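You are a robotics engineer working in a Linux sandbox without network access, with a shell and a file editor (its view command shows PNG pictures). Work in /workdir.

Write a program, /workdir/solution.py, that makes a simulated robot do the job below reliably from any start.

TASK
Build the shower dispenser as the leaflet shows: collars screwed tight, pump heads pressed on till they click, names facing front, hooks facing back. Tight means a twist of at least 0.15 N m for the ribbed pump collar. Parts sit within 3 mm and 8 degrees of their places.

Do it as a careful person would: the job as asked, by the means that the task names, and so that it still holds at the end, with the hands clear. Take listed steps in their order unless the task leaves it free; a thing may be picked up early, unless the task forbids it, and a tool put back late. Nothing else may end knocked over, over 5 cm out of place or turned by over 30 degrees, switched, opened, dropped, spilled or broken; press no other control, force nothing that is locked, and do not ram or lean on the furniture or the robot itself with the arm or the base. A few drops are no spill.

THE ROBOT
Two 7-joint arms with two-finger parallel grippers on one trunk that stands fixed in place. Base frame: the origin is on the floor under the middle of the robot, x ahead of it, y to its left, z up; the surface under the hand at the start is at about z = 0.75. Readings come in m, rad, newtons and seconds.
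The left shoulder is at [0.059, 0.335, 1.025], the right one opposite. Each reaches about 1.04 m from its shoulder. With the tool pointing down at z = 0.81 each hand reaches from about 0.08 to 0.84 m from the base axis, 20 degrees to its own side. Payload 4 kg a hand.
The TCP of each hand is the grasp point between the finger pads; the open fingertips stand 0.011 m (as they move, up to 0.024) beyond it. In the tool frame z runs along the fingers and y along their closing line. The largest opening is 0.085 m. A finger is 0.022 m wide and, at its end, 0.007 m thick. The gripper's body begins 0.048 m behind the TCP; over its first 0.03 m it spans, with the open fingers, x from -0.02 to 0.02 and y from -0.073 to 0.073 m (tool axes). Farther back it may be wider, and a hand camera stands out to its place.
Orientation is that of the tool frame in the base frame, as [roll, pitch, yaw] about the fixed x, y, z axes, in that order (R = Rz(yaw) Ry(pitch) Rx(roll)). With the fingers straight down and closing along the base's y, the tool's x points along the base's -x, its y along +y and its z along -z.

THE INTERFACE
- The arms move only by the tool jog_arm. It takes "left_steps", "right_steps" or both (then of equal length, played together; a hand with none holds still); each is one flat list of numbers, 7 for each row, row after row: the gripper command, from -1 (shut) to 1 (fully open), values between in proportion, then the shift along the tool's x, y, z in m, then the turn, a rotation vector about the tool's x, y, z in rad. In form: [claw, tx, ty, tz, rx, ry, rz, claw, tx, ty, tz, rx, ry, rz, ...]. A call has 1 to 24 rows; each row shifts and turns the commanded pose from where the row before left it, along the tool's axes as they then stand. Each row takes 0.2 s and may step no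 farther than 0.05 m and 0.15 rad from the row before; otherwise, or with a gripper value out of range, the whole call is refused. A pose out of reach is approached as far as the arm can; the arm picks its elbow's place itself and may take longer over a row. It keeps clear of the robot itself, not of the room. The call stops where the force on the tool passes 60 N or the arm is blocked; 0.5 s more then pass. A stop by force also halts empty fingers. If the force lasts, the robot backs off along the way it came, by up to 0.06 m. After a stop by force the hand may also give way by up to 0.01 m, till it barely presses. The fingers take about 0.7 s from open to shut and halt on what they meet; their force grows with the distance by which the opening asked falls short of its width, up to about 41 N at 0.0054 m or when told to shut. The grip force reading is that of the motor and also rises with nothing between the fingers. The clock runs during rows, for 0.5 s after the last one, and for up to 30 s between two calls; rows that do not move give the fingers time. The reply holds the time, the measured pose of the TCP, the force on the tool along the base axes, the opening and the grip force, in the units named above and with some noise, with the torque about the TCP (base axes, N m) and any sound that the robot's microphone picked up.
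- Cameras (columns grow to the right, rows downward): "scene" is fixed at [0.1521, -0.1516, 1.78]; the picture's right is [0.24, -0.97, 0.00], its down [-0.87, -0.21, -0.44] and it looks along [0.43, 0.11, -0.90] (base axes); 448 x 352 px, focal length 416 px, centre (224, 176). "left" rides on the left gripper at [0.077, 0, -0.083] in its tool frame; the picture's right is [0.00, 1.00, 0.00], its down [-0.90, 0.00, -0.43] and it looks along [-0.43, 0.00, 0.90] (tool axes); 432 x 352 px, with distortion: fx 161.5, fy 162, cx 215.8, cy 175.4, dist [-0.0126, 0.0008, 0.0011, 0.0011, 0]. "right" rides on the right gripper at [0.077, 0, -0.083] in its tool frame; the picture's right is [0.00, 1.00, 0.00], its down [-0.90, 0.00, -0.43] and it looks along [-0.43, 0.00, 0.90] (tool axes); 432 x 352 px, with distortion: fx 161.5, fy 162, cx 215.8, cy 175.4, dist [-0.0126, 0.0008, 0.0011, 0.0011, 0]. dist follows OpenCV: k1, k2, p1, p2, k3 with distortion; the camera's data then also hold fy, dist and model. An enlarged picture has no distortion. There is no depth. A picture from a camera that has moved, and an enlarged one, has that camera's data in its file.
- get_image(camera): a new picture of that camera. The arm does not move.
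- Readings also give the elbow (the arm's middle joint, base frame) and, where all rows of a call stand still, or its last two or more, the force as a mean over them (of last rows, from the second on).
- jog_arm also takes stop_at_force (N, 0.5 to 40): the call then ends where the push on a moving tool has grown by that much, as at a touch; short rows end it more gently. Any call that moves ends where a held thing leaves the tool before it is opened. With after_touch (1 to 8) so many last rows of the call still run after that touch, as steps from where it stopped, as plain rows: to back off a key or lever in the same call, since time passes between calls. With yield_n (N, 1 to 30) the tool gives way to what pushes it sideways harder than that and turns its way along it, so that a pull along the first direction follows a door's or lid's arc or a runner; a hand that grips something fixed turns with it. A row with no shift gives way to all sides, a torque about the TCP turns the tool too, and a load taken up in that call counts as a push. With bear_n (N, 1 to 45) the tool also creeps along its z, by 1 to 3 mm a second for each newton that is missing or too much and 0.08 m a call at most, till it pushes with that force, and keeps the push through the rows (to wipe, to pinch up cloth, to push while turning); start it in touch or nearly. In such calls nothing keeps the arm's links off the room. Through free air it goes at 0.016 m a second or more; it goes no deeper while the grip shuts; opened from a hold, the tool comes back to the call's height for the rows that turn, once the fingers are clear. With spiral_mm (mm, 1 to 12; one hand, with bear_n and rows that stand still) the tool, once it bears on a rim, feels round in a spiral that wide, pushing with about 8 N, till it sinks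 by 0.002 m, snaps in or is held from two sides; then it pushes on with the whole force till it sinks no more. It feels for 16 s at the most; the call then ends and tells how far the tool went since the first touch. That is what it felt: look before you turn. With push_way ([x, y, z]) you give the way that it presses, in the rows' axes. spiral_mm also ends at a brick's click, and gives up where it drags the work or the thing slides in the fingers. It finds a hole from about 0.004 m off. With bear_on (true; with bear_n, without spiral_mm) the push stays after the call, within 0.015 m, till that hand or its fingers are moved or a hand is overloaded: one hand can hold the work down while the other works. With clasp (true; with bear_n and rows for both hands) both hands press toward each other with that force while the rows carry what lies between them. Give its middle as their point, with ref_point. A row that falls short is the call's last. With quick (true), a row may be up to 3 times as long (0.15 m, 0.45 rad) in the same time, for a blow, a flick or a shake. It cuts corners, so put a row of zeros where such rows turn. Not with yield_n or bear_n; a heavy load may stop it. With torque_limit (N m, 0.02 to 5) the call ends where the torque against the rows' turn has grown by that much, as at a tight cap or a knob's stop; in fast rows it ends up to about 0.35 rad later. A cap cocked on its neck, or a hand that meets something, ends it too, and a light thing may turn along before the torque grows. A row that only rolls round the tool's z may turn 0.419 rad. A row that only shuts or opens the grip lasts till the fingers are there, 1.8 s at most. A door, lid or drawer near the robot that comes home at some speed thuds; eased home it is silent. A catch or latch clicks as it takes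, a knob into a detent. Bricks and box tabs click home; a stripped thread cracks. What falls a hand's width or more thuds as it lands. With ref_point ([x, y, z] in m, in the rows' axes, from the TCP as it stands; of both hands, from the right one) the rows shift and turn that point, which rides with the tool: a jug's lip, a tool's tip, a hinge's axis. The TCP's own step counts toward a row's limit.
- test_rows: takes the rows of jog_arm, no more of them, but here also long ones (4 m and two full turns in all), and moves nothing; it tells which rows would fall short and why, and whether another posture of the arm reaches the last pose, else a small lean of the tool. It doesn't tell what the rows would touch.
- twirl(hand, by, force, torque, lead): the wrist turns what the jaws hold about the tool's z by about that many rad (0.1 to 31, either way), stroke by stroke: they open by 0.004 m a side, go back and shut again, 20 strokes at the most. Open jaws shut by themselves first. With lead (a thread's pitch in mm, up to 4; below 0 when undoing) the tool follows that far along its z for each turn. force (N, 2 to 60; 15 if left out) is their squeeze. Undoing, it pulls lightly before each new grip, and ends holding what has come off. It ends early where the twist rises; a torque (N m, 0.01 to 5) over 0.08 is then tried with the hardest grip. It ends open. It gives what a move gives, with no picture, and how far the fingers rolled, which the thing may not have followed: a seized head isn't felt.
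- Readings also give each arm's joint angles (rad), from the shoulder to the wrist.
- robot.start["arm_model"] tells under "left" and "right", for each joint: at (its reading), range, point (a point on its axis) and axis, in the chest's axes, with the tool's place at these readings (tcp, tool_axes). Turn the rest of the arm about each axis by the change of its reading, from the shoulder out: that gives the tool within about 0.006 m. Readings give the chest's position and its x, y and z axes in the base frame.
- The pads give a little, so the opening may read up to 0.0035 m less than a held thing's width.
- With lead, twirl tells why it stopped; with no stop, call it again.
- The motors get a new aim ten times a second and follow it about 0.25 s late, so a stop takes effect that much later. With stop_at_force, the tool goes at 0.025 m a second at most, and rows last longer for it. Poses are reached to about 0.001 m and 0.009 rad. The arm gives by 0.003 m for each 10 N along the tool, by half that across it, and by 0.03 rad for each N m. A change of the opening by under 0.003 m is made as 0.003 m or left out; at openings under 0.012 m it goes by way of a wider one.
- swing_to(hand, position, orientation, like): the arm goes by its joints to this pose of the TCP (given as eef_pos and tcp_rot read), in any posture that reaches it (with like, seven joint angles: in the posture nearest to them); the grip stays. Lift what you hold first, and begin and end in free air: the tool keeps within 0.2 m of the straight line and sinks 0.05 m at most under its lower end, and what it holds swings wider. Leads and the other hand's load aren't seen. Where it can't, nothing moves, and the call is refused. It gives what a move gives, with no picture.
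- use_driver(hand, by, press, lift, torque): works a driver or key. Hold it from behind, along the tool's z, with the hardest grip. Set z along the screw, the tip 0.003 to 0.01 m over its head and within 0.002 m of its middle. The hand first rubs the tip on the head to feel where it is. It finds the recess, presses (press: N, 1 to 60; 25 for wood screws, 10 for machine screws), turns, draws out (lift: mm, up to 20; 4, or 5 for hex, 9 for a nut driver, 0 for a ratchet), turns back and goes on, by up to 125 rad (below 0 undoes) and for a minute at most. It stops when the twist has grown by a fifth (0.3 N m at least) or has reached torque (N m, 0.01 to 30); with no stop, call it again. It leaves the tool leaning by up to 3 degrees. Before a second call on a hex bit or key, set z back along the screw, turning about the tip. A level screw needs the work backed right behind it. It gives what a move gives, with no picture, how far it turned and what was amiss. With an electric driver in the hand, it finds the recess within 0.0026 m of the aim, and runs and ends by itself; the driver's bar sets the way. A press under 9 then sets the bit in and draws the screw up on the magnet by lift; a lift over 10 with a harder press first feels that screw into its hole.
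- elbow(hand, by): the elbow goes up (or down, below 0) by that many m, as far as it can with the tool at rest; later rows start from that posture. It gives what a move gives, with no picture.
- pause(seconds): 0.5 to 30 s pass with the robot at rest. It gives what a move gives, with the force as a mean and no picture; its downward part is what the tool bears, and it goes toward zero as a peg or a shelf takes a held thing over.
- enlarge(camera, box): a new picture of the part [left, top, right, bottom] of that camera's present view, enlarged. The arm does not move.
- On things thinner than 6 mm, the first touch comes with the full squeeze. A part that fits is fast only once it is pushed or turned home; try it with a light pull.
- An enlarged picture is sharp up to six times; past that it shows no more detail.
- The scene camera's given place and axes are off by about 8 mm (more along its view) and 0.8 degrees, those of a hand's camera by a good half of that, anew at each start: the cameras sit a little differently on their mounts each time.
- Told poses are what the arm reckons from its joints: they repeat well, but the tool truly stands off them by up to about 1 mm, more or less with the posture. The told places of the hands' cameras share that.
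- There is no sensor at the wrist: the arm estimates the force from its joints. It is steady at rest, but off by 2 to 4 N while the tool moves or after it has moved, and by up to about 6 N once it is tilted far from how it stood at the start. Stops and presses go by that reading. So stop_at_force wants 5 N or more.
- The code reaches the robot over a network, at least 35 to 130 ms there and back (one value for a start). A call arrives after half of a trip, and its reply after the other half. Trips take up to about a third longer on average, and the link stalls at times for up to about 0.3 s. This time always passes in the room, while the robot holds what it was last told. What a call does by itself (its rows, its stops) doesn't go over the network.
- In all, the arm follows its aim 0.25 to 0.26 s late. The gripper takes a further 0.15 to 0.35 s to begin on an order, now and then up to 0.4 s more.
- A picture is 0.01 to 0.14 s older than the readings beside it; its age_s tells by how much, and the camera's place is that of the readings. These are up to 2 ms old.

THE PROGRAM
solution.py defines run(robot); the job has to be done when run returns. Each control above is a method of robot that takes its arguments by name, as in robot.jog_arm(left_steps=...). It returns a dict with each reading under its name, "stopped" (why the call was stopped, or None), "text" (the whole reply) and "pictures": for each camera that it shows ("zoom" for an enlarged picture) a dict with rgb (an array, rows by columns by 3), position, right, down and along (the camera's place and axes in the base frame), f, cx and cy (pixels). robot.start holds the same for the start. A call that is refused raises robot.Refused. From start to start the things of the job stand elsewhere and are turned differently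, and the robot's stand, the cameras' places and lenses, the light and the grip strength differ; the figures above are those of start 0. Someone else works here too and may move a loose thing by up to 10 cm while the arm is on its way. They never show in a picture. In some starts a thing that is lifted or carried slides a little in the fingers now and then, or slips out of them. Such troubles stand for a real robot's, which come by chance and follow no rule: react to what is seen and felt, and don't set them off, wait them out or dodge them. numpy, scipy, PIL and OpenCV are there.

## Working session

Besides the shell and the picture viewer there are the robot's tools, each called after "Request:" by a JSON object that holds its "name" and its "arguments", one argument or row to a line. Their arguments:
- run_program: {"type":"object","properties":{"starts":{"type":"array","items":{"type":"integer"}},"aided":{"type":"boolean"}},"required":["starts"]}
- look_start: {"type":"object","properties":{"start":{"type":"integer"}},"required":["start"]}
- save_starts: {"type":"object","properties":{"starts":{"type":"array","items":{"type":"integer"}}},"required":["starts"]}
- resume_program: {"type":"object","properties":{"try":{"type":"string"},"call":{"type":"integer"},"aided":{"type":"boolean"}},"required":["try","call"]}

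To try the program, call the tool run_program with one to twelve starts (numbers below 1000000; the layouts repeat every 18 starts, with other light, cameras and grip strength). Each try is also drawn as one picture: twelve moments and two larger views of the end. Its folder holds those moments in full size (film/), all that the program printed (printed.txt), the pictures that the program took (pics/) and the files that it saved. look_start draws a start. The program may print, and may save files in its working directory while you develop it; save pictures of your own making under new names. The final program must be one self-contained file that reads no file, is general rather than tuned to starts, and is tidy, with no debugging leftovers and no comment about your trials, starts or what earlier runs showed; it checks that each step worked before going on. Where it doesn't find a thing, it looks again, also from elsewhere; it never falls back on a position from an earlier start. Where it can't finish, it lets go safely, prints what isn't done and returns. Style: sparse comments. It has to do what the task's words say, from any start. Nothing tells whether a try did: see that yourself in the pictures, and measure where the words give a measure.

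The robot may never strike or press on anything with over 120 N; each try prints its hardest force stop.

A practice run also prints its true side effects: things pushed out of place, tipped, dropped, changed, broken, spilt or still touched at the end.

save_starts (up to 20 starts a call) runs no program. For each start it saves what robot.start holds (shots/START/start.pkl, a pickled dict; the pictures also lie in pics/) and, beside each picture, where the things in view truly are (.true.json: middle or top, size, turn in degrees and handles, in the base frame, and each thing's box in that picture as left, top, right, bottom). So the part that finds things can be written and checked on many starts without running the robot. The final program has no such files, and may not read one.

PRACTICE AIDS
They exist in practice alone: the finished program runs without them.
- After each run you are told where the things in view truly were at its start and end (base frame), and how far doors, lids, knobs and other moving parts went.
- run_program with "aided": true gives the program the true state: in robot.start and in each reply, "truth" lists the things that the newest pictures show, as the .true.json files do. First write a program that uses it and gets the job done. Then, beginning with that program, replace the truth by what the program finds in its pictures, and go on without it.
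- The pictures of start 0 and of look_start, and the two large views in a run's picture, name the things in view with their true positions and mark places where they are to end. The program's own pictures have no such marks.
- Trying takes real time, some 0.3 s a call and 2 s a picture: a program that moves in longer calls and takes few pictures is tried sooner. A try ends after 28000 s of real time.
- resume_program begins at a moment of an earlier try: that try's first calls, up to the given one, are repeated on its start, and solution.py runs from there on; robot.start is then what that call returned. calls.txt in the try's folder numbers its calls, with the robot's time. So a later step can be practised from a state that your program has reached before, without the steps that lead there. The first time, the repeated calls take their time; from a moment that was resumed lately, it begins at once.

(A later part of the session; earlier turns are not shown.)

Request:
{"name": "run_program", "arguments": {
  "starts": [1],
  "aided": true
}}

```text
start 1: the program ran to its end; ended at 376 s after 247 calls; force stops 0; side effects: none; picture: runs/008_start1/film.png
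truly, at the start (base frame, m): orange dispenser bottle middle [0.689, 0.394, 0.803], turned 2.0 degrees; neck seal middle [0.535, 0.315, 0.775], turned -90.0 degrees; dispenser pump middle [0.44, -0.215, 0.814], turned -90.0 degrees; orange name plate middle [0.455, 0.155, 0.78], turned -90.0 degrees; green dispenser bottle middle [0.65, 0.155, 0.803], turned -90.0 degrees; neck seal middle [0.535, 0.235, 0.775], turned -90.0 degrees; dispenser pump middle [0.44, -0.295, 0.814], turned -90.0 degrees; green name plate middle [0.455, 0.315, 0.78], turned -90.0 degrees; blue dispenser bottle middle [0.623, 0.291, 0.803], turned -166.0 degrees; neck seal middle [0.535, 0.155, 0.775], turned -90.0 degrees; dispenser pump middle [0.44, -0.375, 0.814], turned -90.0 degrees; blue name plate middle [0.455, 0.235, 0.78], turned -90.0 degrees; hanging hook middle [0.679, -0.255, 0.814], turned -90.0 degrees; hanging hook middle [0.679, -0.335, 0.814], turned -90.0 degrees; ribbed pump collar middle [0.59, -0.215, 0.769], turned -90.0 degrees; pump head middle [0.507, -0.215, 0.77], turned -90.0 degrees
truly, at the end (base frame, m): orange dispenser bottle middle [0.542, 0.043, 0.811], turned 0.0 degrees; neck seal middle [0.535, 0.315, 0.775], turned -90.0 degrees; dispenser pump middle [0.44, -0.215, 0.814], turned -90.0 degrees; orange name plate middle [0.494, 0.043, 0.784], turned -90.0 degrees; green dispenser bottle middle [0.542, -0.025, 0.811], turned -89.0 degrees; neck seal middle [0.535, 0.235, 0.775], turned -90.0 degrees; dispenser pump middle [0.44, -0.295, 0.814], turned -90.0 degrees; green name plate middle [0.494, -0.024, 0.784], turned -90.0 degrees; blue dispenser bottle middle [0.542, -0.093, 0.811], turned -180.0 degrees; neck seal middle [0.535, 0.155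, 0.775], turned -90.0 degrees; dispenser pump middle [0.44, -0.375, 0.814], turned -90.0 degrees; blue name plate middle [0.494, -0.092, 0.784], turned -90.0 degrees; hanging hook middle [0.68, -0.255, 0.814], turned -90.0 degrees; hanging hook middle [0.68, -0.335, 0.814], turned -90.0 degrees; ribbed pump collar middle [0.59, -0.215, 0.769], turned -90.0 degrees; pump head middle [0.507, -0.215, 0.77], turned -90.0 degrees
ook_in_hand l green bottleNoneq0.65 [0.4 0.6 61.8|-179.8 0.3 -89.6] -> [0.4 0.7 61.8|-179.9 0.2 -89.8]
199/40    > jog_arm 6 [541.9 -23.  852.5] w46.0 F [0.4, 2.1, -1.7] ['touch']
206/40    > jog_arm 6 [542.1 -22.9 852.6] w46.0 F [0.1, 1.5, -0.9] ['touch']
213/40    > jog_arm 6 [541.5 -22.8 830.4] w46.0 F [-0.6, 0.0, 0.1] ['touch']
213/40   lower_in l green bottleNoneq0.65 [0.4 0.7 61.8|-179.9 0.2 -89.8] [540.8 -24.2 767.8|0.0 0.0 -0.0] 0.0025 -> None
216/41   inspect l green bottle[540.4 -22.6 768.3|1.0 -0.1 0.4]q0.72 [540.8 -24.2 767.8|0.0 0.0 -0.0] -> None
216/41 *mount_part l bottle -1 blue t=331
216/41  *pick l blue bottle[621.8 291.8 760.8|0.1 0.2 14.3]q0.60 t=331
219/42   look_closely l blue bottle[622.0 292.2 760.8|0.5 -0.5 14.0]q0.60 -> True
223/43   look_in_hand l blue bottleNoneq0.60 [0.7 -0.2 60.6|-179.8 0.2 -89.6] -> [1.2 1.0 60.9|-179.6 0.1 -89.6]
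224/43  *put l blue bottleNoneq0.60 [1.2 1.0 60.9|-179.6 0.1 -89.6] -1 t=343
227/44   look_in_hand l blue bottleNoneq0.60 [1.2 1.0 60.9|-179.6 0.1 -89.6] -> [1.1 1.1 61.2|-179.6 -0.1 -89.7]
234/44    > jog_arm 6 [541.6 -90.7 852.2] w46.0 F [0.3, 0.7, -0.3] ['touch']
241/44    > jog_arm 6 [542.6 -90.7 829.5] w46.0 F [0.2, -0.1, 1.1] ['touch']
241/44   lower_in l blue bottleNoneq0.60 [1.1 1.1 61.2|-179.6 -0.1 -89.7] [540.8 -92.2 767.8|0.0 0.0 -0.0] 0.0025 -> None
244/45   inspect l blue bottle[541.7 -91.4 768.4|1.0 -0.1 0.1]q0.72 [540.8 -92.2 767.8|0.0 0.0 -0.0] -> None
244/45 *mount_part l neck seal -1 t=370
244/45  *pick l neck seal[657.6 140.6 769.6|0.0 0.0 0.0]q0.69 t=370
247/46   look_closely l neck seal[657.6 140.6 769.6|0.0 0.0 0.0]q0.69 -> False
247/46   !! pick the neck seal isn't where it was
247/46  !! mount_part the neck seal isn't where it was
Not done: the neck seal isn't where it was




























































































































































































































































































































































































































































































































































































































































































































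real 486 cpu 37
```

```bash
cd /workdir && ls && wc -l src/*.py dev/*.py
```

```text
dev
pics
runs
shots
solution.py
src
start0
tmp
  151 src/a_geometry.py
   87 src/b_parts.py
  223 src/c_vision.py
  118 src/d_hand.py
  312 src/e_job.py
   59 dev/base.py
   65 dev/base2.py
   69 dev/basefit.py
    6 dev/build.py
   42 dev/dims.py
   38 dev/lib.py
   14 dev/mont.py
   28 dev/ortho.py
   16 dev/rect.py
    6 dev/show.py
   12 dev/t1.py
   67 dev/tail.py
 1313 total
```

```bash
cd /workdir && cat src/a_geometry.py src/b_parts.py
```

```text
"""Builds the shower dispenser. Things are found by fitting their edges to hand-camera pictures."""
import itertools

import cv2
import numpy as np
from scipy.optimize import least_squares
from scipy.spatial.transform import Rotation

MM = 0.001
DEG = np.pi / 180
X, Y, Z = np.eye(3)
DOWN = np.diag([-1.0, 1.0, -1.0])


class Trouble(Exception):
    pass


def turn(vector):
    return cv2.Rodrigues(np.asarray(vector, float))[0]


def turn_vector(matrix):
    return Rotation.from_matrix(matrix).as_rotvec()


def frame(place=(0, 0, 0), axes=np.eye(3)):
    pose = np.eye(4)
    pose[:3, :3], pose[:3, 3] = axes, place
    return pose


def shifted(pose, by):
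    return frame(pose[:3, 3] + by, pose[:3, :3])


def inverse(pose):
    return frame(-pose[:3, :3].T @ pose[:3, 3], pose[:3, :3].T)


def apply(pose, points):
    return np.asarray(points, float) @ pose[:3, :3].T + pose[:3, 3]


def unit(v):
    return v / np.maximum(np.linalg.norm(v, axis=-1, keepdims=True), 1e-12)


def wrap(angle, period=2 * np.pi):
    return (angle + period / 2) % period - period / 2


def angle_between(a, b):
    return np.arccos(np.clip(unit(a) @ unit(b), -1, 1))


def swing(a, b):
    """The shortest turn that takes direction a to direction b."""
    return turn(unit(np.cross(a, b)) * angle_between(a, b))


def heading(axes):
    return np.arctan2(axes[1, 0], axes[0, 0])


def downward(place, yaw=0.0):
    return frame(place, turn(Z * yaw) @ DOWN)


class Shape:
    """Convex solids and the edges they show, given in mm.

    boxes: (x0, x1, y0, y1, z0, z1); cones: (r0, z0, r1, z1); rings: (r, z); frames: (x0, x1, y0, y1, z);
    lines: pairs of points; fillers: boxes that hide things but show no edges of their own.
    """

    def __init__(self, boxes=(), cones=(), rings=(), frames=(), lines=(), fillers=(), spacing=2.0):
        self.spacing = spacing
        self.cones = np.reshape(cones, (-1, 4)) * MM
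        lines = list(lines)
        for x0, x1, y0, y1, z0, z1 in boxes:
            frames = [*frames, (x0, x1, y0, y1, z0), (x0, x1, y0, y1, z1)]
            lines += [((x, y, z0), (x, y, z1)) for x in (x0, x1) for y in (y0, y1)]
        for x0, x1, y0, y1, z in frames:
            lines += [((x, y0, z), (x, y1, z)) for x in (x0, x1)] + [((x0, y, z), (x1, y, z)) for y in (y0, y1)]
        edges = [self.along(np.multiply(a, MM), np.multiply(b, MM)) for a, b in lines]
        for r, z in rings:
            a = np.linspace(0, 2 * np.pi, 4 * max(3, round(1.6 * r / spacing)), endpoint=False)
            edges.append(np.c_[r * MM * np.cos(a), r * MM * np.sin(a), z * MM + 0 * a, -np.sin(a), np.cos(a), 0 * a])
        self.edges = np.vstack(edges) if edges else np.zeros((0, 6))

        self.solids = []
        for box in np.reshape([*boxes, *fillers], (-1, 6)) * MM:
            self.solids.append((np.vstack([-np.eye(3), np.eye(3)]), np.r_[-box[::2], box[1::2]]))
        a = np.linspace(0, 2 * np.pi, 16, endpoint=False)
        for r0, z0, r1, z1 in self.cones:
            sides = unit(np.c_[np.cos(a), np.sin(a), 0 * a + (r0 - r1) / (z1 - z0)])
            reach = 0.98 * r0 * np.hypot(*sides[0, :2]) + sides[:, 2] * z0
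            self.solids.append((np.vstack([sides, -Z, Z]), np.r_[reach, -z0, z1]))

        self.cloud = np.vstack([self.edges[:, :3]] + [self.outline(d)[:, :3] for d in (X, Y)])
        if len(self.cloud):
            self.middle = (self.cloud.min(0) + self.cloud.max(0)) / 2
            self.radius = np.linalg.norm(self.cloud - self.middle, axis=1).max()

    def along(self, a, b):
        length = np.linalg.norm(b - a)
        n = max(1, round(length / (self.spacing * MM)))
        return np.c_[a + np.outer((np.arange(n) + 0.5) / n, b - a), np.tile((b - a) / length, (n, 1))]

    def outline(self, eye):
        edges = [np.zeros((0, 6))]
        distance, bearing = np.hypot(*eye[:2]) + 1e-9, np.arctan2(eye[1], eye[0])
        for r0, z0, r1, z1 in self.cones:
            cosine = (r0 + (r1 - r0) * (eye[2] - z0) / (z1 - z0)) / distance
            if abs(cosine) < 1:
                for a in bearing + np.arccos(cosine) * np.array([-1, 1]):
                    out = np.array([np.cos(a), np.sin(a), 0])
                    edges.append(self.along(r0 * out + z0 * Z, r1 * out + z1 * Z))
        return np.vstack(edges)

    def hides(self, points, eye, margin=-0.15 * MM):
        hidden = np.zeros(len(points), bool)
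        for normals, offsets in self.solids:
            room = offsets + margin - points @ normals.T
            rate = (eye - points) @ normals.T
            at = room / np.where(abs(rate) < 1e-12, 1e-12, rate)
            enter = np.where(rate <= -1e-12, at, 0).max(1).clip(0)
            hidden |= enter < np.where(rate > -1e-12, at, 1).min(1).clip(None, 1)
        return hidden

    def gap(self, points):
        """About how far each point is outside the shape."""
        return np.min([(points @ normals.T - offsets).max(1) for normals, offsets in self.solids], axis=0)

    def seen_from(self, eye):
        edges = np.vstack([self.edges, self.outline(eye)])
        return edges[~self.hides(edges[:, :3], eye)]


def finger_reach(opening):
    return np.interp(opening / MM, [0, 15, 30, 50, 70, 85], [24, 24.5, 23.6, 21, 16.1, 11]) * MM


def gripper_boxes(opening):
    inner, tip = opening / MM / 2, finger_reach(opening) / MM
    half = [(-11, 11, inner, inner + 7, tip - 38, tip), (-8, 8, inner + 7, inner + 14, tip - 38, tip - 7),
            (-14, 14, inner + 2, inner + 24, tip - 52, tip - 36),
            (-20, 20, inner + 4, max(inner + 31, 58), -80, tip - 48)]
    mirrored = [(x0, x1, -y1, -y0, z0, z1) for x0, x1, y0, y1, z0, z1 in half]
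    return half + mirrored + [(-20, 20, -40, 40, -78, -48), (-40, 40, -40, 40, -160, -78)]


# The base has its origin in the middle of its top, with x to the back; every part has its origin at its foot.
PITCH = 68
BASE = Shape(
    fillers=[(-30, 30, -128, 128, -34, 0), (-54, -30, -102, 102, -34, -14)],
    frames=[(-30, 30, -128, 128, 0)]
    + [(-23.8, 23.8, y - 23.8, y + 23.8, 0) for y in (-PITCH, 0, PITCH)]
    + [(-49.6, -44.4, y - 20.6, y + 20.6, -14) for y in (-PITCH, 0, PITCH)]
    + [(13.5, 18.5, y - 7.5, y + 7.5, 0) for y in (-113, 113)],
    lines=[((-54, -102, -14), (-54, 102, -14))] + [((-54, y, -14), (-32, y, -14)) for y in (-102, 102)],
    spacing=4)
PLATE = Shape(boxes=[(-2, 2, -20, 20, 0, 36)])
BOTTLE = Shape(
    fillers=[(-22.2, 22.2, -22.2, 22.2, 2, 61), (-18, 18, -18, 18, 61, 67)],
    cones=[(12.2, 73, 12.2, 85)], rings=[(11.4, 85.9), (8.8, 85.9)],
    lines=[((x, y, 3), (x, y, 60)) for x in (-22.4, 22.4) for y in (-22.4, 22.4)]
    + [line for s in (-22.9, 22.9) for z in (1.5, 64)
       for line in (((s, -20, z), (s, 20, z)), ((-20, s, z), (20, s, z)))],
    spacing=2.5)
SEAL = Shape(cones=[(8, 0, 8, 7.2), (11.85, 7.2, 11.85, 10)],
             rings=[(11.85, 10), (6.15, 10), (11.85, 7.2), (7.2, 0)], spacing=1.2)
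PUMP = Shape(
    cones=[(2.6, 0, 2.6, 39), (2.6, 39, 5.7, 45), (5.7, 45, 5.7, 72), (12, 72, 12, 74), (7, 74, 7, 90),
           (3.5, 90, 3.5, 104)],
    rings=[(2.3, 0), (12, 72), (12, 74), (6.8, 90), (2.7, 104.2)], spacing=1.5)
COLLAR = Shape(cones=[(16.1, 0, 16.1, 17.5)], rings=[(16.3, 0), (16, 17.5), (7.55, 17.5)], spacing=1.5)
HEAD = Shape(cones=[(10.3, 0, 10.3, 10.5), (10.3, 10.5, 12.4, 15), (12.4, 15, 12.4, 19)],
             boxes=[(-37.2, -12, -4.05, 4.05, 11.7, 17.6)], rings=[(10.3, 0), (12.4, 19), (12.4, 15)], spacing=1.5)
HOOK = Shape(
    fillers=[(-2, 2, -7, 7, 0, 108), (-2, 26, -7, 7, 105, 108), (23, 26, -7, 7, 84, 108)],
    frames=[(-2, 26, -7, 7, 108), (-2, 2, -7, 7, 0), (23, 26, -7, 7, 84)],
    lines=[line for y in (-7, 7) for line in (
        ((-2, y, 0), (-2, y, 108)), ((2, y, 0), (2, y, 105)), ((2, y, 105), (23, y, 105)),
        ((23, y, 84), (23, y, 105)), ((26, y, 84), (26, y, 108)))])

COLOURS = {"orange": (5, 45), "green": (85, 165), "blue": (190, 245)}
BASE_HEIGHT = 34 * MM
MAT_THICKNESS = 10 * MM


class Rest:
    """A way for a part to stand or lie: its attitude, its origin's height over the mat, what a holder hides."""

    def __init__(self, height, axes=np.eye(3), period=2 * np.pi, hidden=-50, play=0.15):
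        self.height, self.axes, self.period, self.hidden, self.play = height * MM, axes, period, hidden * MM, play * DEG


class Kind:
    """In mm: width between the pads, tips the fingertips' height on the part, seat its place in the base,
    entry how far it goes in, hidden how much of it is then out of sight."""

    def __init__(self, name, shape, width, tips, period, seat, entry, hidden, rests, grip_x=0):
        self.name, self.shape, self.period, self.rests = name, shape, period, rests
        self.width, self.tips, self.grip_x = width * MM, tips * MM, grip_x * MM
        self.seat, self.entry, self.hidden = np.multiply(seat, MM), entry * MM, hidden * MM


QUARTER, HALF, WHOLE = np.pi / 2, np.pi, 2 * np.pi
PLATES = Kind("name plate", PLATE, 40, 22, HALF, (-47, 0, -28), 14, 15, [Rest(2, period=HALF, hidden=17, play=1)])
BOTTLES = Kind("bottle", BOTTLE, 46, 40, QUARTER, (0, 0, -26), 26, 27, [
    Rest(0, period=QUARTER, play=1), Rest(-10, period=QUARTER, play=1),
    Rest(23, turn(Y * QUARTER), play=2), Rest(13, turn(Y * QUARTER), play=2)]
    + [Rest(-3, turn(Y * 15 * DEG) @ turn(Z * a * DEG), play=8) for a in (0, 22, 45, 68)])
SEALS = Kind("neck seal", SEAL, 22, 6.3, 0, (0, 0, 53), 7, 7, [Rest(10, period=0)])
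PUMPS = Kind("pump", PUMP, 14, 74.7, 0, (0, 0, -9), 72, 71, [Rest(2, period=0, hidden=73, play=0.5)])
COLLARS = Kind("collar", COLLAR, 31.2, 3, 0, (0, 0, 52), 29, -1, [Rest(0, period=0)])
HEADS = Kind("pump head", HEAD, 24.7, 4, WHOLE, (0, 0, 86), 9, -1, [Rest(0)])
HOOKS = Kind("hook", HOOK, 14, 92, WHOLE, (16, 0, -26), 26, 27, [Rest(1, turn(Y * 3 * DEG), hidden=22, play=1.5)],
             grip_x=2)


class Part:
    def __init__(self, kind, pose, rest, quality, colour=None):
        self.kind, self.pose, self.rest, self.quality, self.colour = kind, pose, rest, quality, colour
        self.seated = False

    def __str__(self):
        return f"{self.colour} {self.kind.name}" if self.colour else self.kind.name

    @property
    def middle(self):
        return apply(self.pose, self.kind.shape.middle)

    @property
    def cloud(self):
        return apply(self.pose, self.kind.shape.cloud)
```

```bash
cd /workdir && cat src/c_vision.py src/d_hand.py
```

```text
class View:
    """An undistorted picture. mount is the camera's error (shift, turn), shared with its hand."""

    def __init__(self, picture, mount, tool, opening):
        self.rgb = picture["rgb"]
        self.smooth = cv2.GaussianBlur(self.rgb.astype(np.float32), (0, 0), 0.9)
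        self.f, self.centre = picture["f"], np.array([picture["cx"], picture["cy"]]) - 0.5
        u, _, v = np.linalg.svd(np.c_[picture["right"], picture["down"], picture["along"]])
        self.told = frame(picture["position"], u @ v)
        self.mount, self.tool = mount, tool
        self.fingers = Shape(fillers=gripper_boxes(opening))
        gx, gy = (cv2.Sobel(self.smooth, cv2.CV_32F, *d) / 8 for d in ((1, 0), (0, 1)))
        doubled = np.dstack([(gx * gx - gy * gy).mean(2), 2 * (gx * gy).mean(2)])
        power = np.linalg.norm(doubled, axis=2, keepdims=True)
        self.faint = max(1.5, 2.5 * np.sqrt(np.percentile(power, 40)))
        self.directions = doubled / (power + self.faint ** 2)
        self.busy = cv2.blur(np.linalg.norm(self.directions, axis=2), (9, 9))
        hue, saturation, value = cv2.split(cv2.cvtColor(self.smooth / 255, cv2.COLOR_RGB2HSV))
        self.tinted = {name: np.float32((hue > low) & (hue < high) & (saturation > 0.33) & (value > 0.08))
                       for name, (low, high) in COLOURS.items()}

    @property
    def camera(self):
        return self.told @ frame(self.mount[:3], turn(self.mount[3:]))

    def project(self, points):
        local = apply(inverse(self.camera), points)
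        return local[..., :2] / np.maximum(local[..., 2:], 1e-3) * self.f + self.centre

    def on_level(self, pixels, height):
        camera = self.camera
        rays = np.c_[(np.reshape(pixels, (-1, 2)) - self.centre) / self.f, np.ones(np.size(pixels) // 2)]
        rays = rays @ camera[:3, :3].T
        return camera[:3, 3] + rays * ((height - camera[2, 3]) / np.minimum(rays[:, 2], -1e-3))[:, None]

    def shows(self, points, margin=0.3 * MM):
        pixels = self.project(points)
        inside = ((pixels > 2) & (pixels < np.array(self.rgb.shape[1::-1]) - 3)).all(-1)
        to_tool = inverse(self.tool)
        return inside & ~self.fingers.hides(apply(to_tool, points), apply(to_tool, self.camera[:3, 3]), margin)

    def pixel_size(self, point):
        return max(apply(inverse(self.camera), point)[2], 0.02) / self.f

    def read(self, image, points):
        return sample(image, self.project(points)[None])[0]

    def edges_of(self, shape, pose, floor=-np.inf, others=(), anywhere=False):
        """The shape's edge points in sight (in its own frame) and the picture's normals there."""
        eye = self.camera[:3, 3]
        edges = shape.seen_from(apply(inverse(pose), eye))
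        points = apply(pose, edges[:, :3])
        keep = points[:, 2] > floor
        if not anywhere:
            keep &= self.shows(points)
        for other, at in others:
            keep &= ~other.hides(apply(inverse(at), points), apply(inverse(at), eye), -0.5 * MM)
        tangents = self.project(points + MM * edges[:, 3:] @ pose[:3, :3].T) - self.project(points)
        keep &= np.linalg.norm(tangents, axis=1) > 0.15 * MM / self.pixel_size(pose[:3, 3])
        return edges[keep, :3], unit(tangents[keep, ::-1] * [1, -1])

    def nearest_edges(self, pixels, normals, reach):
        """How far along each normal the likeliest edge lies, and how clear it is (0 to 1)."""
        steps = np.arange(-np.ceil(reach) - 1, np.ceil(reach) + 1.1, 0.5)
        line = pixels[:, None] + steps[:, None] * normals[:, None]
        aside = 1.5 * (normals[:, ::-1] * [1, -1])[:, None]
        left, middle, right = (sample(self.smooth, line + k * aside) for k in (-1, 0, 1))
        mean = (left + middle + right) / 3
        across = np.sqrt(((mean[:, 2:] - mean[:, :-2]) ** 2).mean(2))
        lengthwise = np.sqrt(((right - left)[:, 1:-1] ** 2).mean(2)) / 3
        a, b, c = across[:, :-2], across[:, 1:-1], across[:, 2:]
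        clear = b ** 2 / (b ** 2 + self.faint ** 2 + (2.5 * lengthwise[:, 1:-1]) ** 2) * ((b >= a) & (b > c))
        steps = steps[2:-2]
        best = np.argmax(clear * b ** 0.3 * np.exp(-(steps / reach) ** 2), axis=1)
        a, b, c, clear = (v[np.arange(len(best)), best] for v in (a, b, c, clear))
        return steps[best] + 0.25 * np.clip((a - c) / np.minimum(a - 2 * b + c, -1e-6), -2, 2), clear


def sample(image, pixels):
    pixels = np.clip(pixels, -10, 2000).astype(np.float32)
    return cv2.remap(image, pixels[..., 0], pixels[..., 1], cv2.INTER_LINEAR, borderMode=cv2.BORDER_REPLICATE)


def support(shape, pose, views, floor=-np.inf, others=()):
    """The share of the shape's edges that the pictures bear out; less if little of it is in sight."""
    total, count, possible = 0.0, 0, 0
    for view in views:
        points, normals = view.edges_of(shape, pose, floor, others)
        possible = max(possible, len(view.edges_of(shape, pose, floor, anywhere=True)[0]))
        if len(points):
            slack = max(0.9, 0.4 * MM / view.pixel_size(pose[:3, 3]))
            offsets, clear = view.nearest_edges(view.project(apply(pose, points)), normals, 1.5 * slack)
            total += (clear * np.exp(-0.5 * (offsets / slack) ** 2)).sum()
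            count += len(points)
    return total / max(count, 0.45 * possible, 1)


def fit(shape, pose, views, spread, axes=np.eye(3), reach=2.5 * MM, floor=-np.inf, others=(), mount_spread=None,
        pivot=None):
    """Moves the pose onto the pictures' edges. spread: how far it may be off along and about the given axes.

    With mount_spread the camera's mount is corrected as well.
    """
    pivot = apply(pose, shape.middle) if pivot is None else pivot
    spread = np.r_[spread, [] if mount_spread is None else mount_spread] + 1e-7
    start, state, first_mount = pose, np.zeros(len(spread)), views[0].mount.copy()
    for window in np.r_[np.geomspace(reach, 0.6 * MM, 7), 0.5 * MM, 0.5 * MM]:
        rows, errors = [np.diag(1 / spread)], [-state / spread]
        for view in views:
            points, normals = view.edges_of(shape, pose, floor, others)
            if len(points) < 5:
                continue
            points, camera, size = apply(pose, points), view.camera, view.pixel_size(pivot)
            span = max(1.5, window / size)
            offsets, clear = view.nearest_edges(view.project(points), normals, span)
            local = apply(inverse(camera), points)
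            slope = np.c_[normals, -(normals * local[:, :2]).sum(1) / local[:, 2]] * view.f / local[:, 2:]
            world = slope @ camera[:3, :3].T
            columns = [world @ axes, np.cross(points - pivot - axes @ state[:3], world) @ axes]
            if mount_spread is not None:
                columns += [-slope, -np.cross(local, slope)]
            weight = np.sqrt(clear / (1 + (2.5 * offsets / span) ** 2)) / max(0.7, 0.6 * span)
            rows.append(np.hstack(columns) * weight[:, None])
            errors.append(offsets * weight)
        state += np.linalg.lstsq(np.vstack(rows) * spread, np.concatenate(errors), rcond=None)[0] * spread
        pose = frame(pivot + axes @ state[:3], turn(axes @ state[3:6])) @ shifted(start, -pivot)
        if mount_spread is not None:
            views[0].mount[:] = first_mount + state[6:]
    return pose


def match(shape, poses, shifts, views, blur, floor=-np.inf, others=(), points_used=70):
    """Rough scores for every pose moved by every shift, from how the pictures' edges run."""
    total = np.zeros((len(poses), len(shifts)), np.float32)
    count = total.copy()
    for view in views:
        centre = apply(poses[0], shape.middle)
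        field = cv2.GaussianBlur(view.directions, (0, 0), max(0.5, blur / view.pixel_size(centre)))
        field[[0, -1]], field[:, [0, -1]] = 0, 0
        to_camera = inverse(view.camera)
        moves = (shifts @ to_camera[:3, :3].T).astype(np.float32)
        share = np.where(view.shows(centre + shifts, -3 * MM), 1.0, 0.0)
        if not share.any():
            continue
        for i, pose in enumerate(poses):
            points, normals = view.edges_of(shape, pose, floor, others, anywhere=True)
            if not len(points):
                continue
            chosen = np.linspace(0, len(points) - 1, min(points_used, len(points))).astype(int)
            (nx, ny), local = normals[chosen].T, apply(to_camera @ pose, points[chosen]).astype(np.float32)
            local = local + moves[:, None]
            seen = sample(field, local[..., :2] / local[..., 2:] * view.f + view.centre)
            total[i] += share * (seen[..., 0] @ (nx * nx - ny * ny) + seen[..., 1] @ (2 * nx * ny)) / len(chosen)
            count[i] += share
    return total / np.maximum(count, 1)


def colour_share(shape, pose, colour, views, floor=-np.inf):
    points = apply(pose, shape.middle + 0.7 * (shape.cloud - shape.middle))
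    points = points[points[:, 2] > floor + 2 * MM]
    seen = [view.read(view.tinted[colour], points)[view.shows(points)] for view in views]
    seen = np.concatenate(seen)
    return seen.mean() if len(seen) > 5 else 0.0


def candidates(shape, rest, level, views, low, high, colour=None, grid=2.5 * MM, yaws=None, tile=0.09):
    """(score, pose) of the best match in each patch where the shape's middle may lie between low and high."""
    if yaws is None:
        spread = np.linalg.norm(((shape.cloud - shape.middle) @ rest.axes.T)[:, :2], axis=1).max()
        yaws = np.linspace(0, rest.period, max(1, round(rest.period * spread / (1.7 * grid))), endpoint=False)
    in_sight = shape.cloud[(shape.cloud @ rest.axes.T)[:, 2] + rest.height > rest.hidden]
    middle = (in_sight.min(0) + in_sight.max(0)) / 2
    height = level + rest.height + (rest.axes @ middle)[2]
    steps = np.arange(-tile / 2, tile / 2, grid)
    all_shifts = np.array([(a, b, 0) for a in steps for b in steps])
    found = []
    for x, y in itertools.product(*(np.arange(a, b, tile) + tile / 2 for a, b in zip(low, high))):
        places = all_shifts + (x, y, height)
        likely, sighted = np.zeros(len(places)), np.zeros(len(places))
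        for view in views:
            size = max(3, int(2 * shape.radius / view.pixel_size(places[0])))
            hint = view.tinted[colour] if colour else cv2.dilate(view.busy, np.ones((size // 2 + 1,) * 2))
            sighted += view.shows(places)
            likely += view.shows(places) * view.read(hint, places)
        shifts = all_shifts[(likely > (0.6 if colour else 0.3) * sighted) & (places[:, :2] <= high).all(1)]
        if not len(shifts):
            continue
        turns = [turn(Z * yaw) @ rest.axes for yaw in yaws]
        poses = [frame((x, y, height) - axes @ middle, axes) for axes in turns]
        scores = match(shape, poses, shifts, views, grid / 2, level + rest.hidden)
        for _ in range(3):
            i, k = np.unravel_index(scores.argmax(), scores.shape)
            if scores[i, k] > 0.08:
                found.append((scores[i, k], shifted(poses[i], shifts[k])))
            scores[:, np.linalg.norm(shifts - shifts[k], axis=1) < 4 * grid] = 0
    return sorted(found, key=lambda c: -c[0])


def refined(kind, rest, level, pose, views, colour=None, reach=3 * MM):
    """The part fitted near the pose, as it rests."""
    floor = level + rest.hidden
    spread = [4 * MM, 4 * MM, 0.3 * MM + 0.03 * rest.play, rest.play, rest.play, 0.15 if rest.period else 0]
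    pose = fit(kind.shape, pose, views, spread, reach=reach, floor=floor)
    quality = support(kind.shape, pose, views, floor)
    if colour:
        quality *= min(1, colour_share(kind.shape, pose, colour, views, floor) / 0.7)
    return Part(kind, pose, rest, quality, colour)


def spot(kind, level, views, low, high, colour=None, rests=None, tries=14):
    """Possible parts of a kind in the pictures, the best first and no two in one place."""
    grid = 3.5 * MM if kind is BOTTLES else 2.5 * MM
    guesses = [(score, rest, pose) for rest in rests or kind.rests
               for score, pose in candidates(kind.shape, rest, level, views, low, high, colour, grid)[:tries]]
    guesses.sort(key=lambda g: -g[0])
    parts = [refined(kind, rest, level, pose, views, colour, 1.3 * grid) for _, rest, pose in guesses[:tries]]
    distinct = []
    for part in sorted(parts, key=lambda p: -p.quality):
        if all(np.linalg.norm(part.middle - other.middle) > kind.shape.radius for other in distinct):
            distinct.append(part)
    return distinct


class Link:
    """The robot and its newest readings."""

    def __init__(self, robot):
        self.robot, self.readings, self.heard = robot, robot.start, ""

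    def do(self, control, **arguments):
        self.readings = getattr(self.robot, control)(**arguments)
        self.heard += str(self.readings.get("heard", ""))
        return self.readings


class Hand:
    CAMERA = frame([0.077, 0, -0.083], np.array([[0, -0.903, -0.430], [1, 0, 0], [0, -0.430, 0.903]]))

    def __init__(self, link, name):
        self.link, self.name, self.side = link, name, 1 if name == "left" else -1
        self.aim, self.claw = self.pose, 1.0
        self.mount = np.zeros(6)
        self.base = None

    def reading(self, key):
        return self.link.readings[f"{self.name}_{key}"]

    @property
    def pose(self):
        return frame(self.reading("eef_pos"), Rotation.from_euler("xyz", self.reading("tcp_rot")).as_matrix())

    @property
    def opening(self):
        return self.reading("opening")

    def attitude(self, pose):
        """The tool's lean from straight down, and its yaw counted within the wrist's range."""
        lean = swing(-Z, pose[:3, 2])
        return turn_vector(lean), self.side * 2.35 + wrap(heading(lean.T @ pose[:3, :3] @ DOWN) - self.side * 2.35)

    def send(self, poses, **options):
        """Plays the poses as rows. True if the arm was stopped on the way."""
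        for first in range(0, len(poses), 24):
            batch, rows, start = poses[first:first + 24], [], self.aim
            for pose in batch:
                step = inverse(self.aim) @ pose
                rows += [self.claw, *step[:3, 3], *turn_vector(step[:3, :3])]
                self.aim = pose
            if self.link.do("jog_arm", **{f"{self.name}_steps": [float(v) for v in rows]}, **options)["stopped"]:
                way = unit(self.aim[:3, 3] - start[:3, 3])
                on_line = shifted(start, way * (way @ (self.pose[:3, 3] - start[:3, 3])))
                self.aim = on_line if self.near(on_line) else self.pose
                return True
        return False

    def near(self, pose, slack=1.0):
        off = inverse(self.pose) @ pose
        return (np.linalg.norm(off[:3, 3]) < 1.8 * MM * slack
                and np.linalg.norm(turn_vector(off[:3, :3])) < 0.016 * slack)

    def path(self, targets, step):
        poses, start = [], self.aim
        lean, yaw = self.attitude(start)
        wrist = self.side * (2.5 - self.reading("joint angles")[6])
        yaw = wrist + wrap(yaw - wrist)
        for target in targets:
            new_lean, new_yaw = self.attitude(target)
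            way = target[:3, 3] - start[:3, 3]
            angle = np.linalg.norm(new_lean - lean) + abs(new_yaw - yaw)
            n = int(max(1, np.ceil(np.linalg.norm(way) / step), np.ceil(angle / 0.135)))
            for t in np.arange(1, n + 1) / n:
                axes = turn(lean + t * (new_lean - lean)) @ turn(Z * (yaw + t * (new_yaw - yaw))) @ DOWN
                poses.append(frame(start[:3, 3] + t * way, axes))
            start, lean, yaw = target, new_lean, new_yaw
        return poses

    def go(self, *targets, step=0.04):
        """Moves through free air to the last target and comes to rest there."""
        for _ in range(4):
            if self.send(self.path(targets, step) + [targets[-1]] * 2):
                raise Trouble(f"the {self.name} arm met something")
            if not self.near(self.aim):
                self.send([self.aim] * 4)
            if self.near(self.aim):
                return
            self.aim, targets = self.pose, targets[-1:]
        if not self.near(targets[-1], 3):
            raise Trouble(f"the {self.name} arm can't reach its place")

    def trim(self, point, place, tolerance=0.3 * MM):
        """Brings a point fixed to the tool over a place."""
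        for _ in range(5):
            error = (place - apply(self.pose, point)) * [1, 1, 0]
            if np.linalg.norm(error) < tolerance:
                return
            self.send([shifted(self.aim, 0.65 * error)] * 2)

    def feel(self, by, force=6, step=2 * MM):
        """Moves till a touch. True if there was one."""
        return self.send(self.path([shifted(self.aim, by)], step), stop_at_force=force)

    def grip(self, opening):
        self.claw = float(np.clip(opening / 0.0425 - 1, -1, 1))
        self.send([self.aim])

    def look(self, points, border=8 * MM):
        """An enlarged picture that takes in the points."""
        points = np.reshape(points, (-1, 3))
        camera = self.pose @ self.CAMERA @ frame(self.mount[:3], turn(self.mount[3:]))
        local = apply(inverse(camera), points)
        depth = np.maximum(local[:, 2:], 0.02)
        size, f = np.array([432, 352]), self.link.robot.start["pictures"][self.name]["f"]
        low = np.clip(((local[:, :2] - border) / depth).min(0) * f + size / 2, 0, size)
        high = np.clip(((local[:, :2] + border) / depth).max(0) * f + size / 2, 0, size)
        half = size * np.clip(((high - low) / size).max(), 1 / 6, 0.9) / 2
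        middle = np.clip((low + high) / 2, half, size - half)
        box = [int(round(v)) for v in (*(middle - half), *(middle + half))]
        picture = self.link.robot.enlarge(camera=self.name, box=box)["pictures"]["zoom"]
        return View(picture, self.mount, self.pose, self.opening)
```

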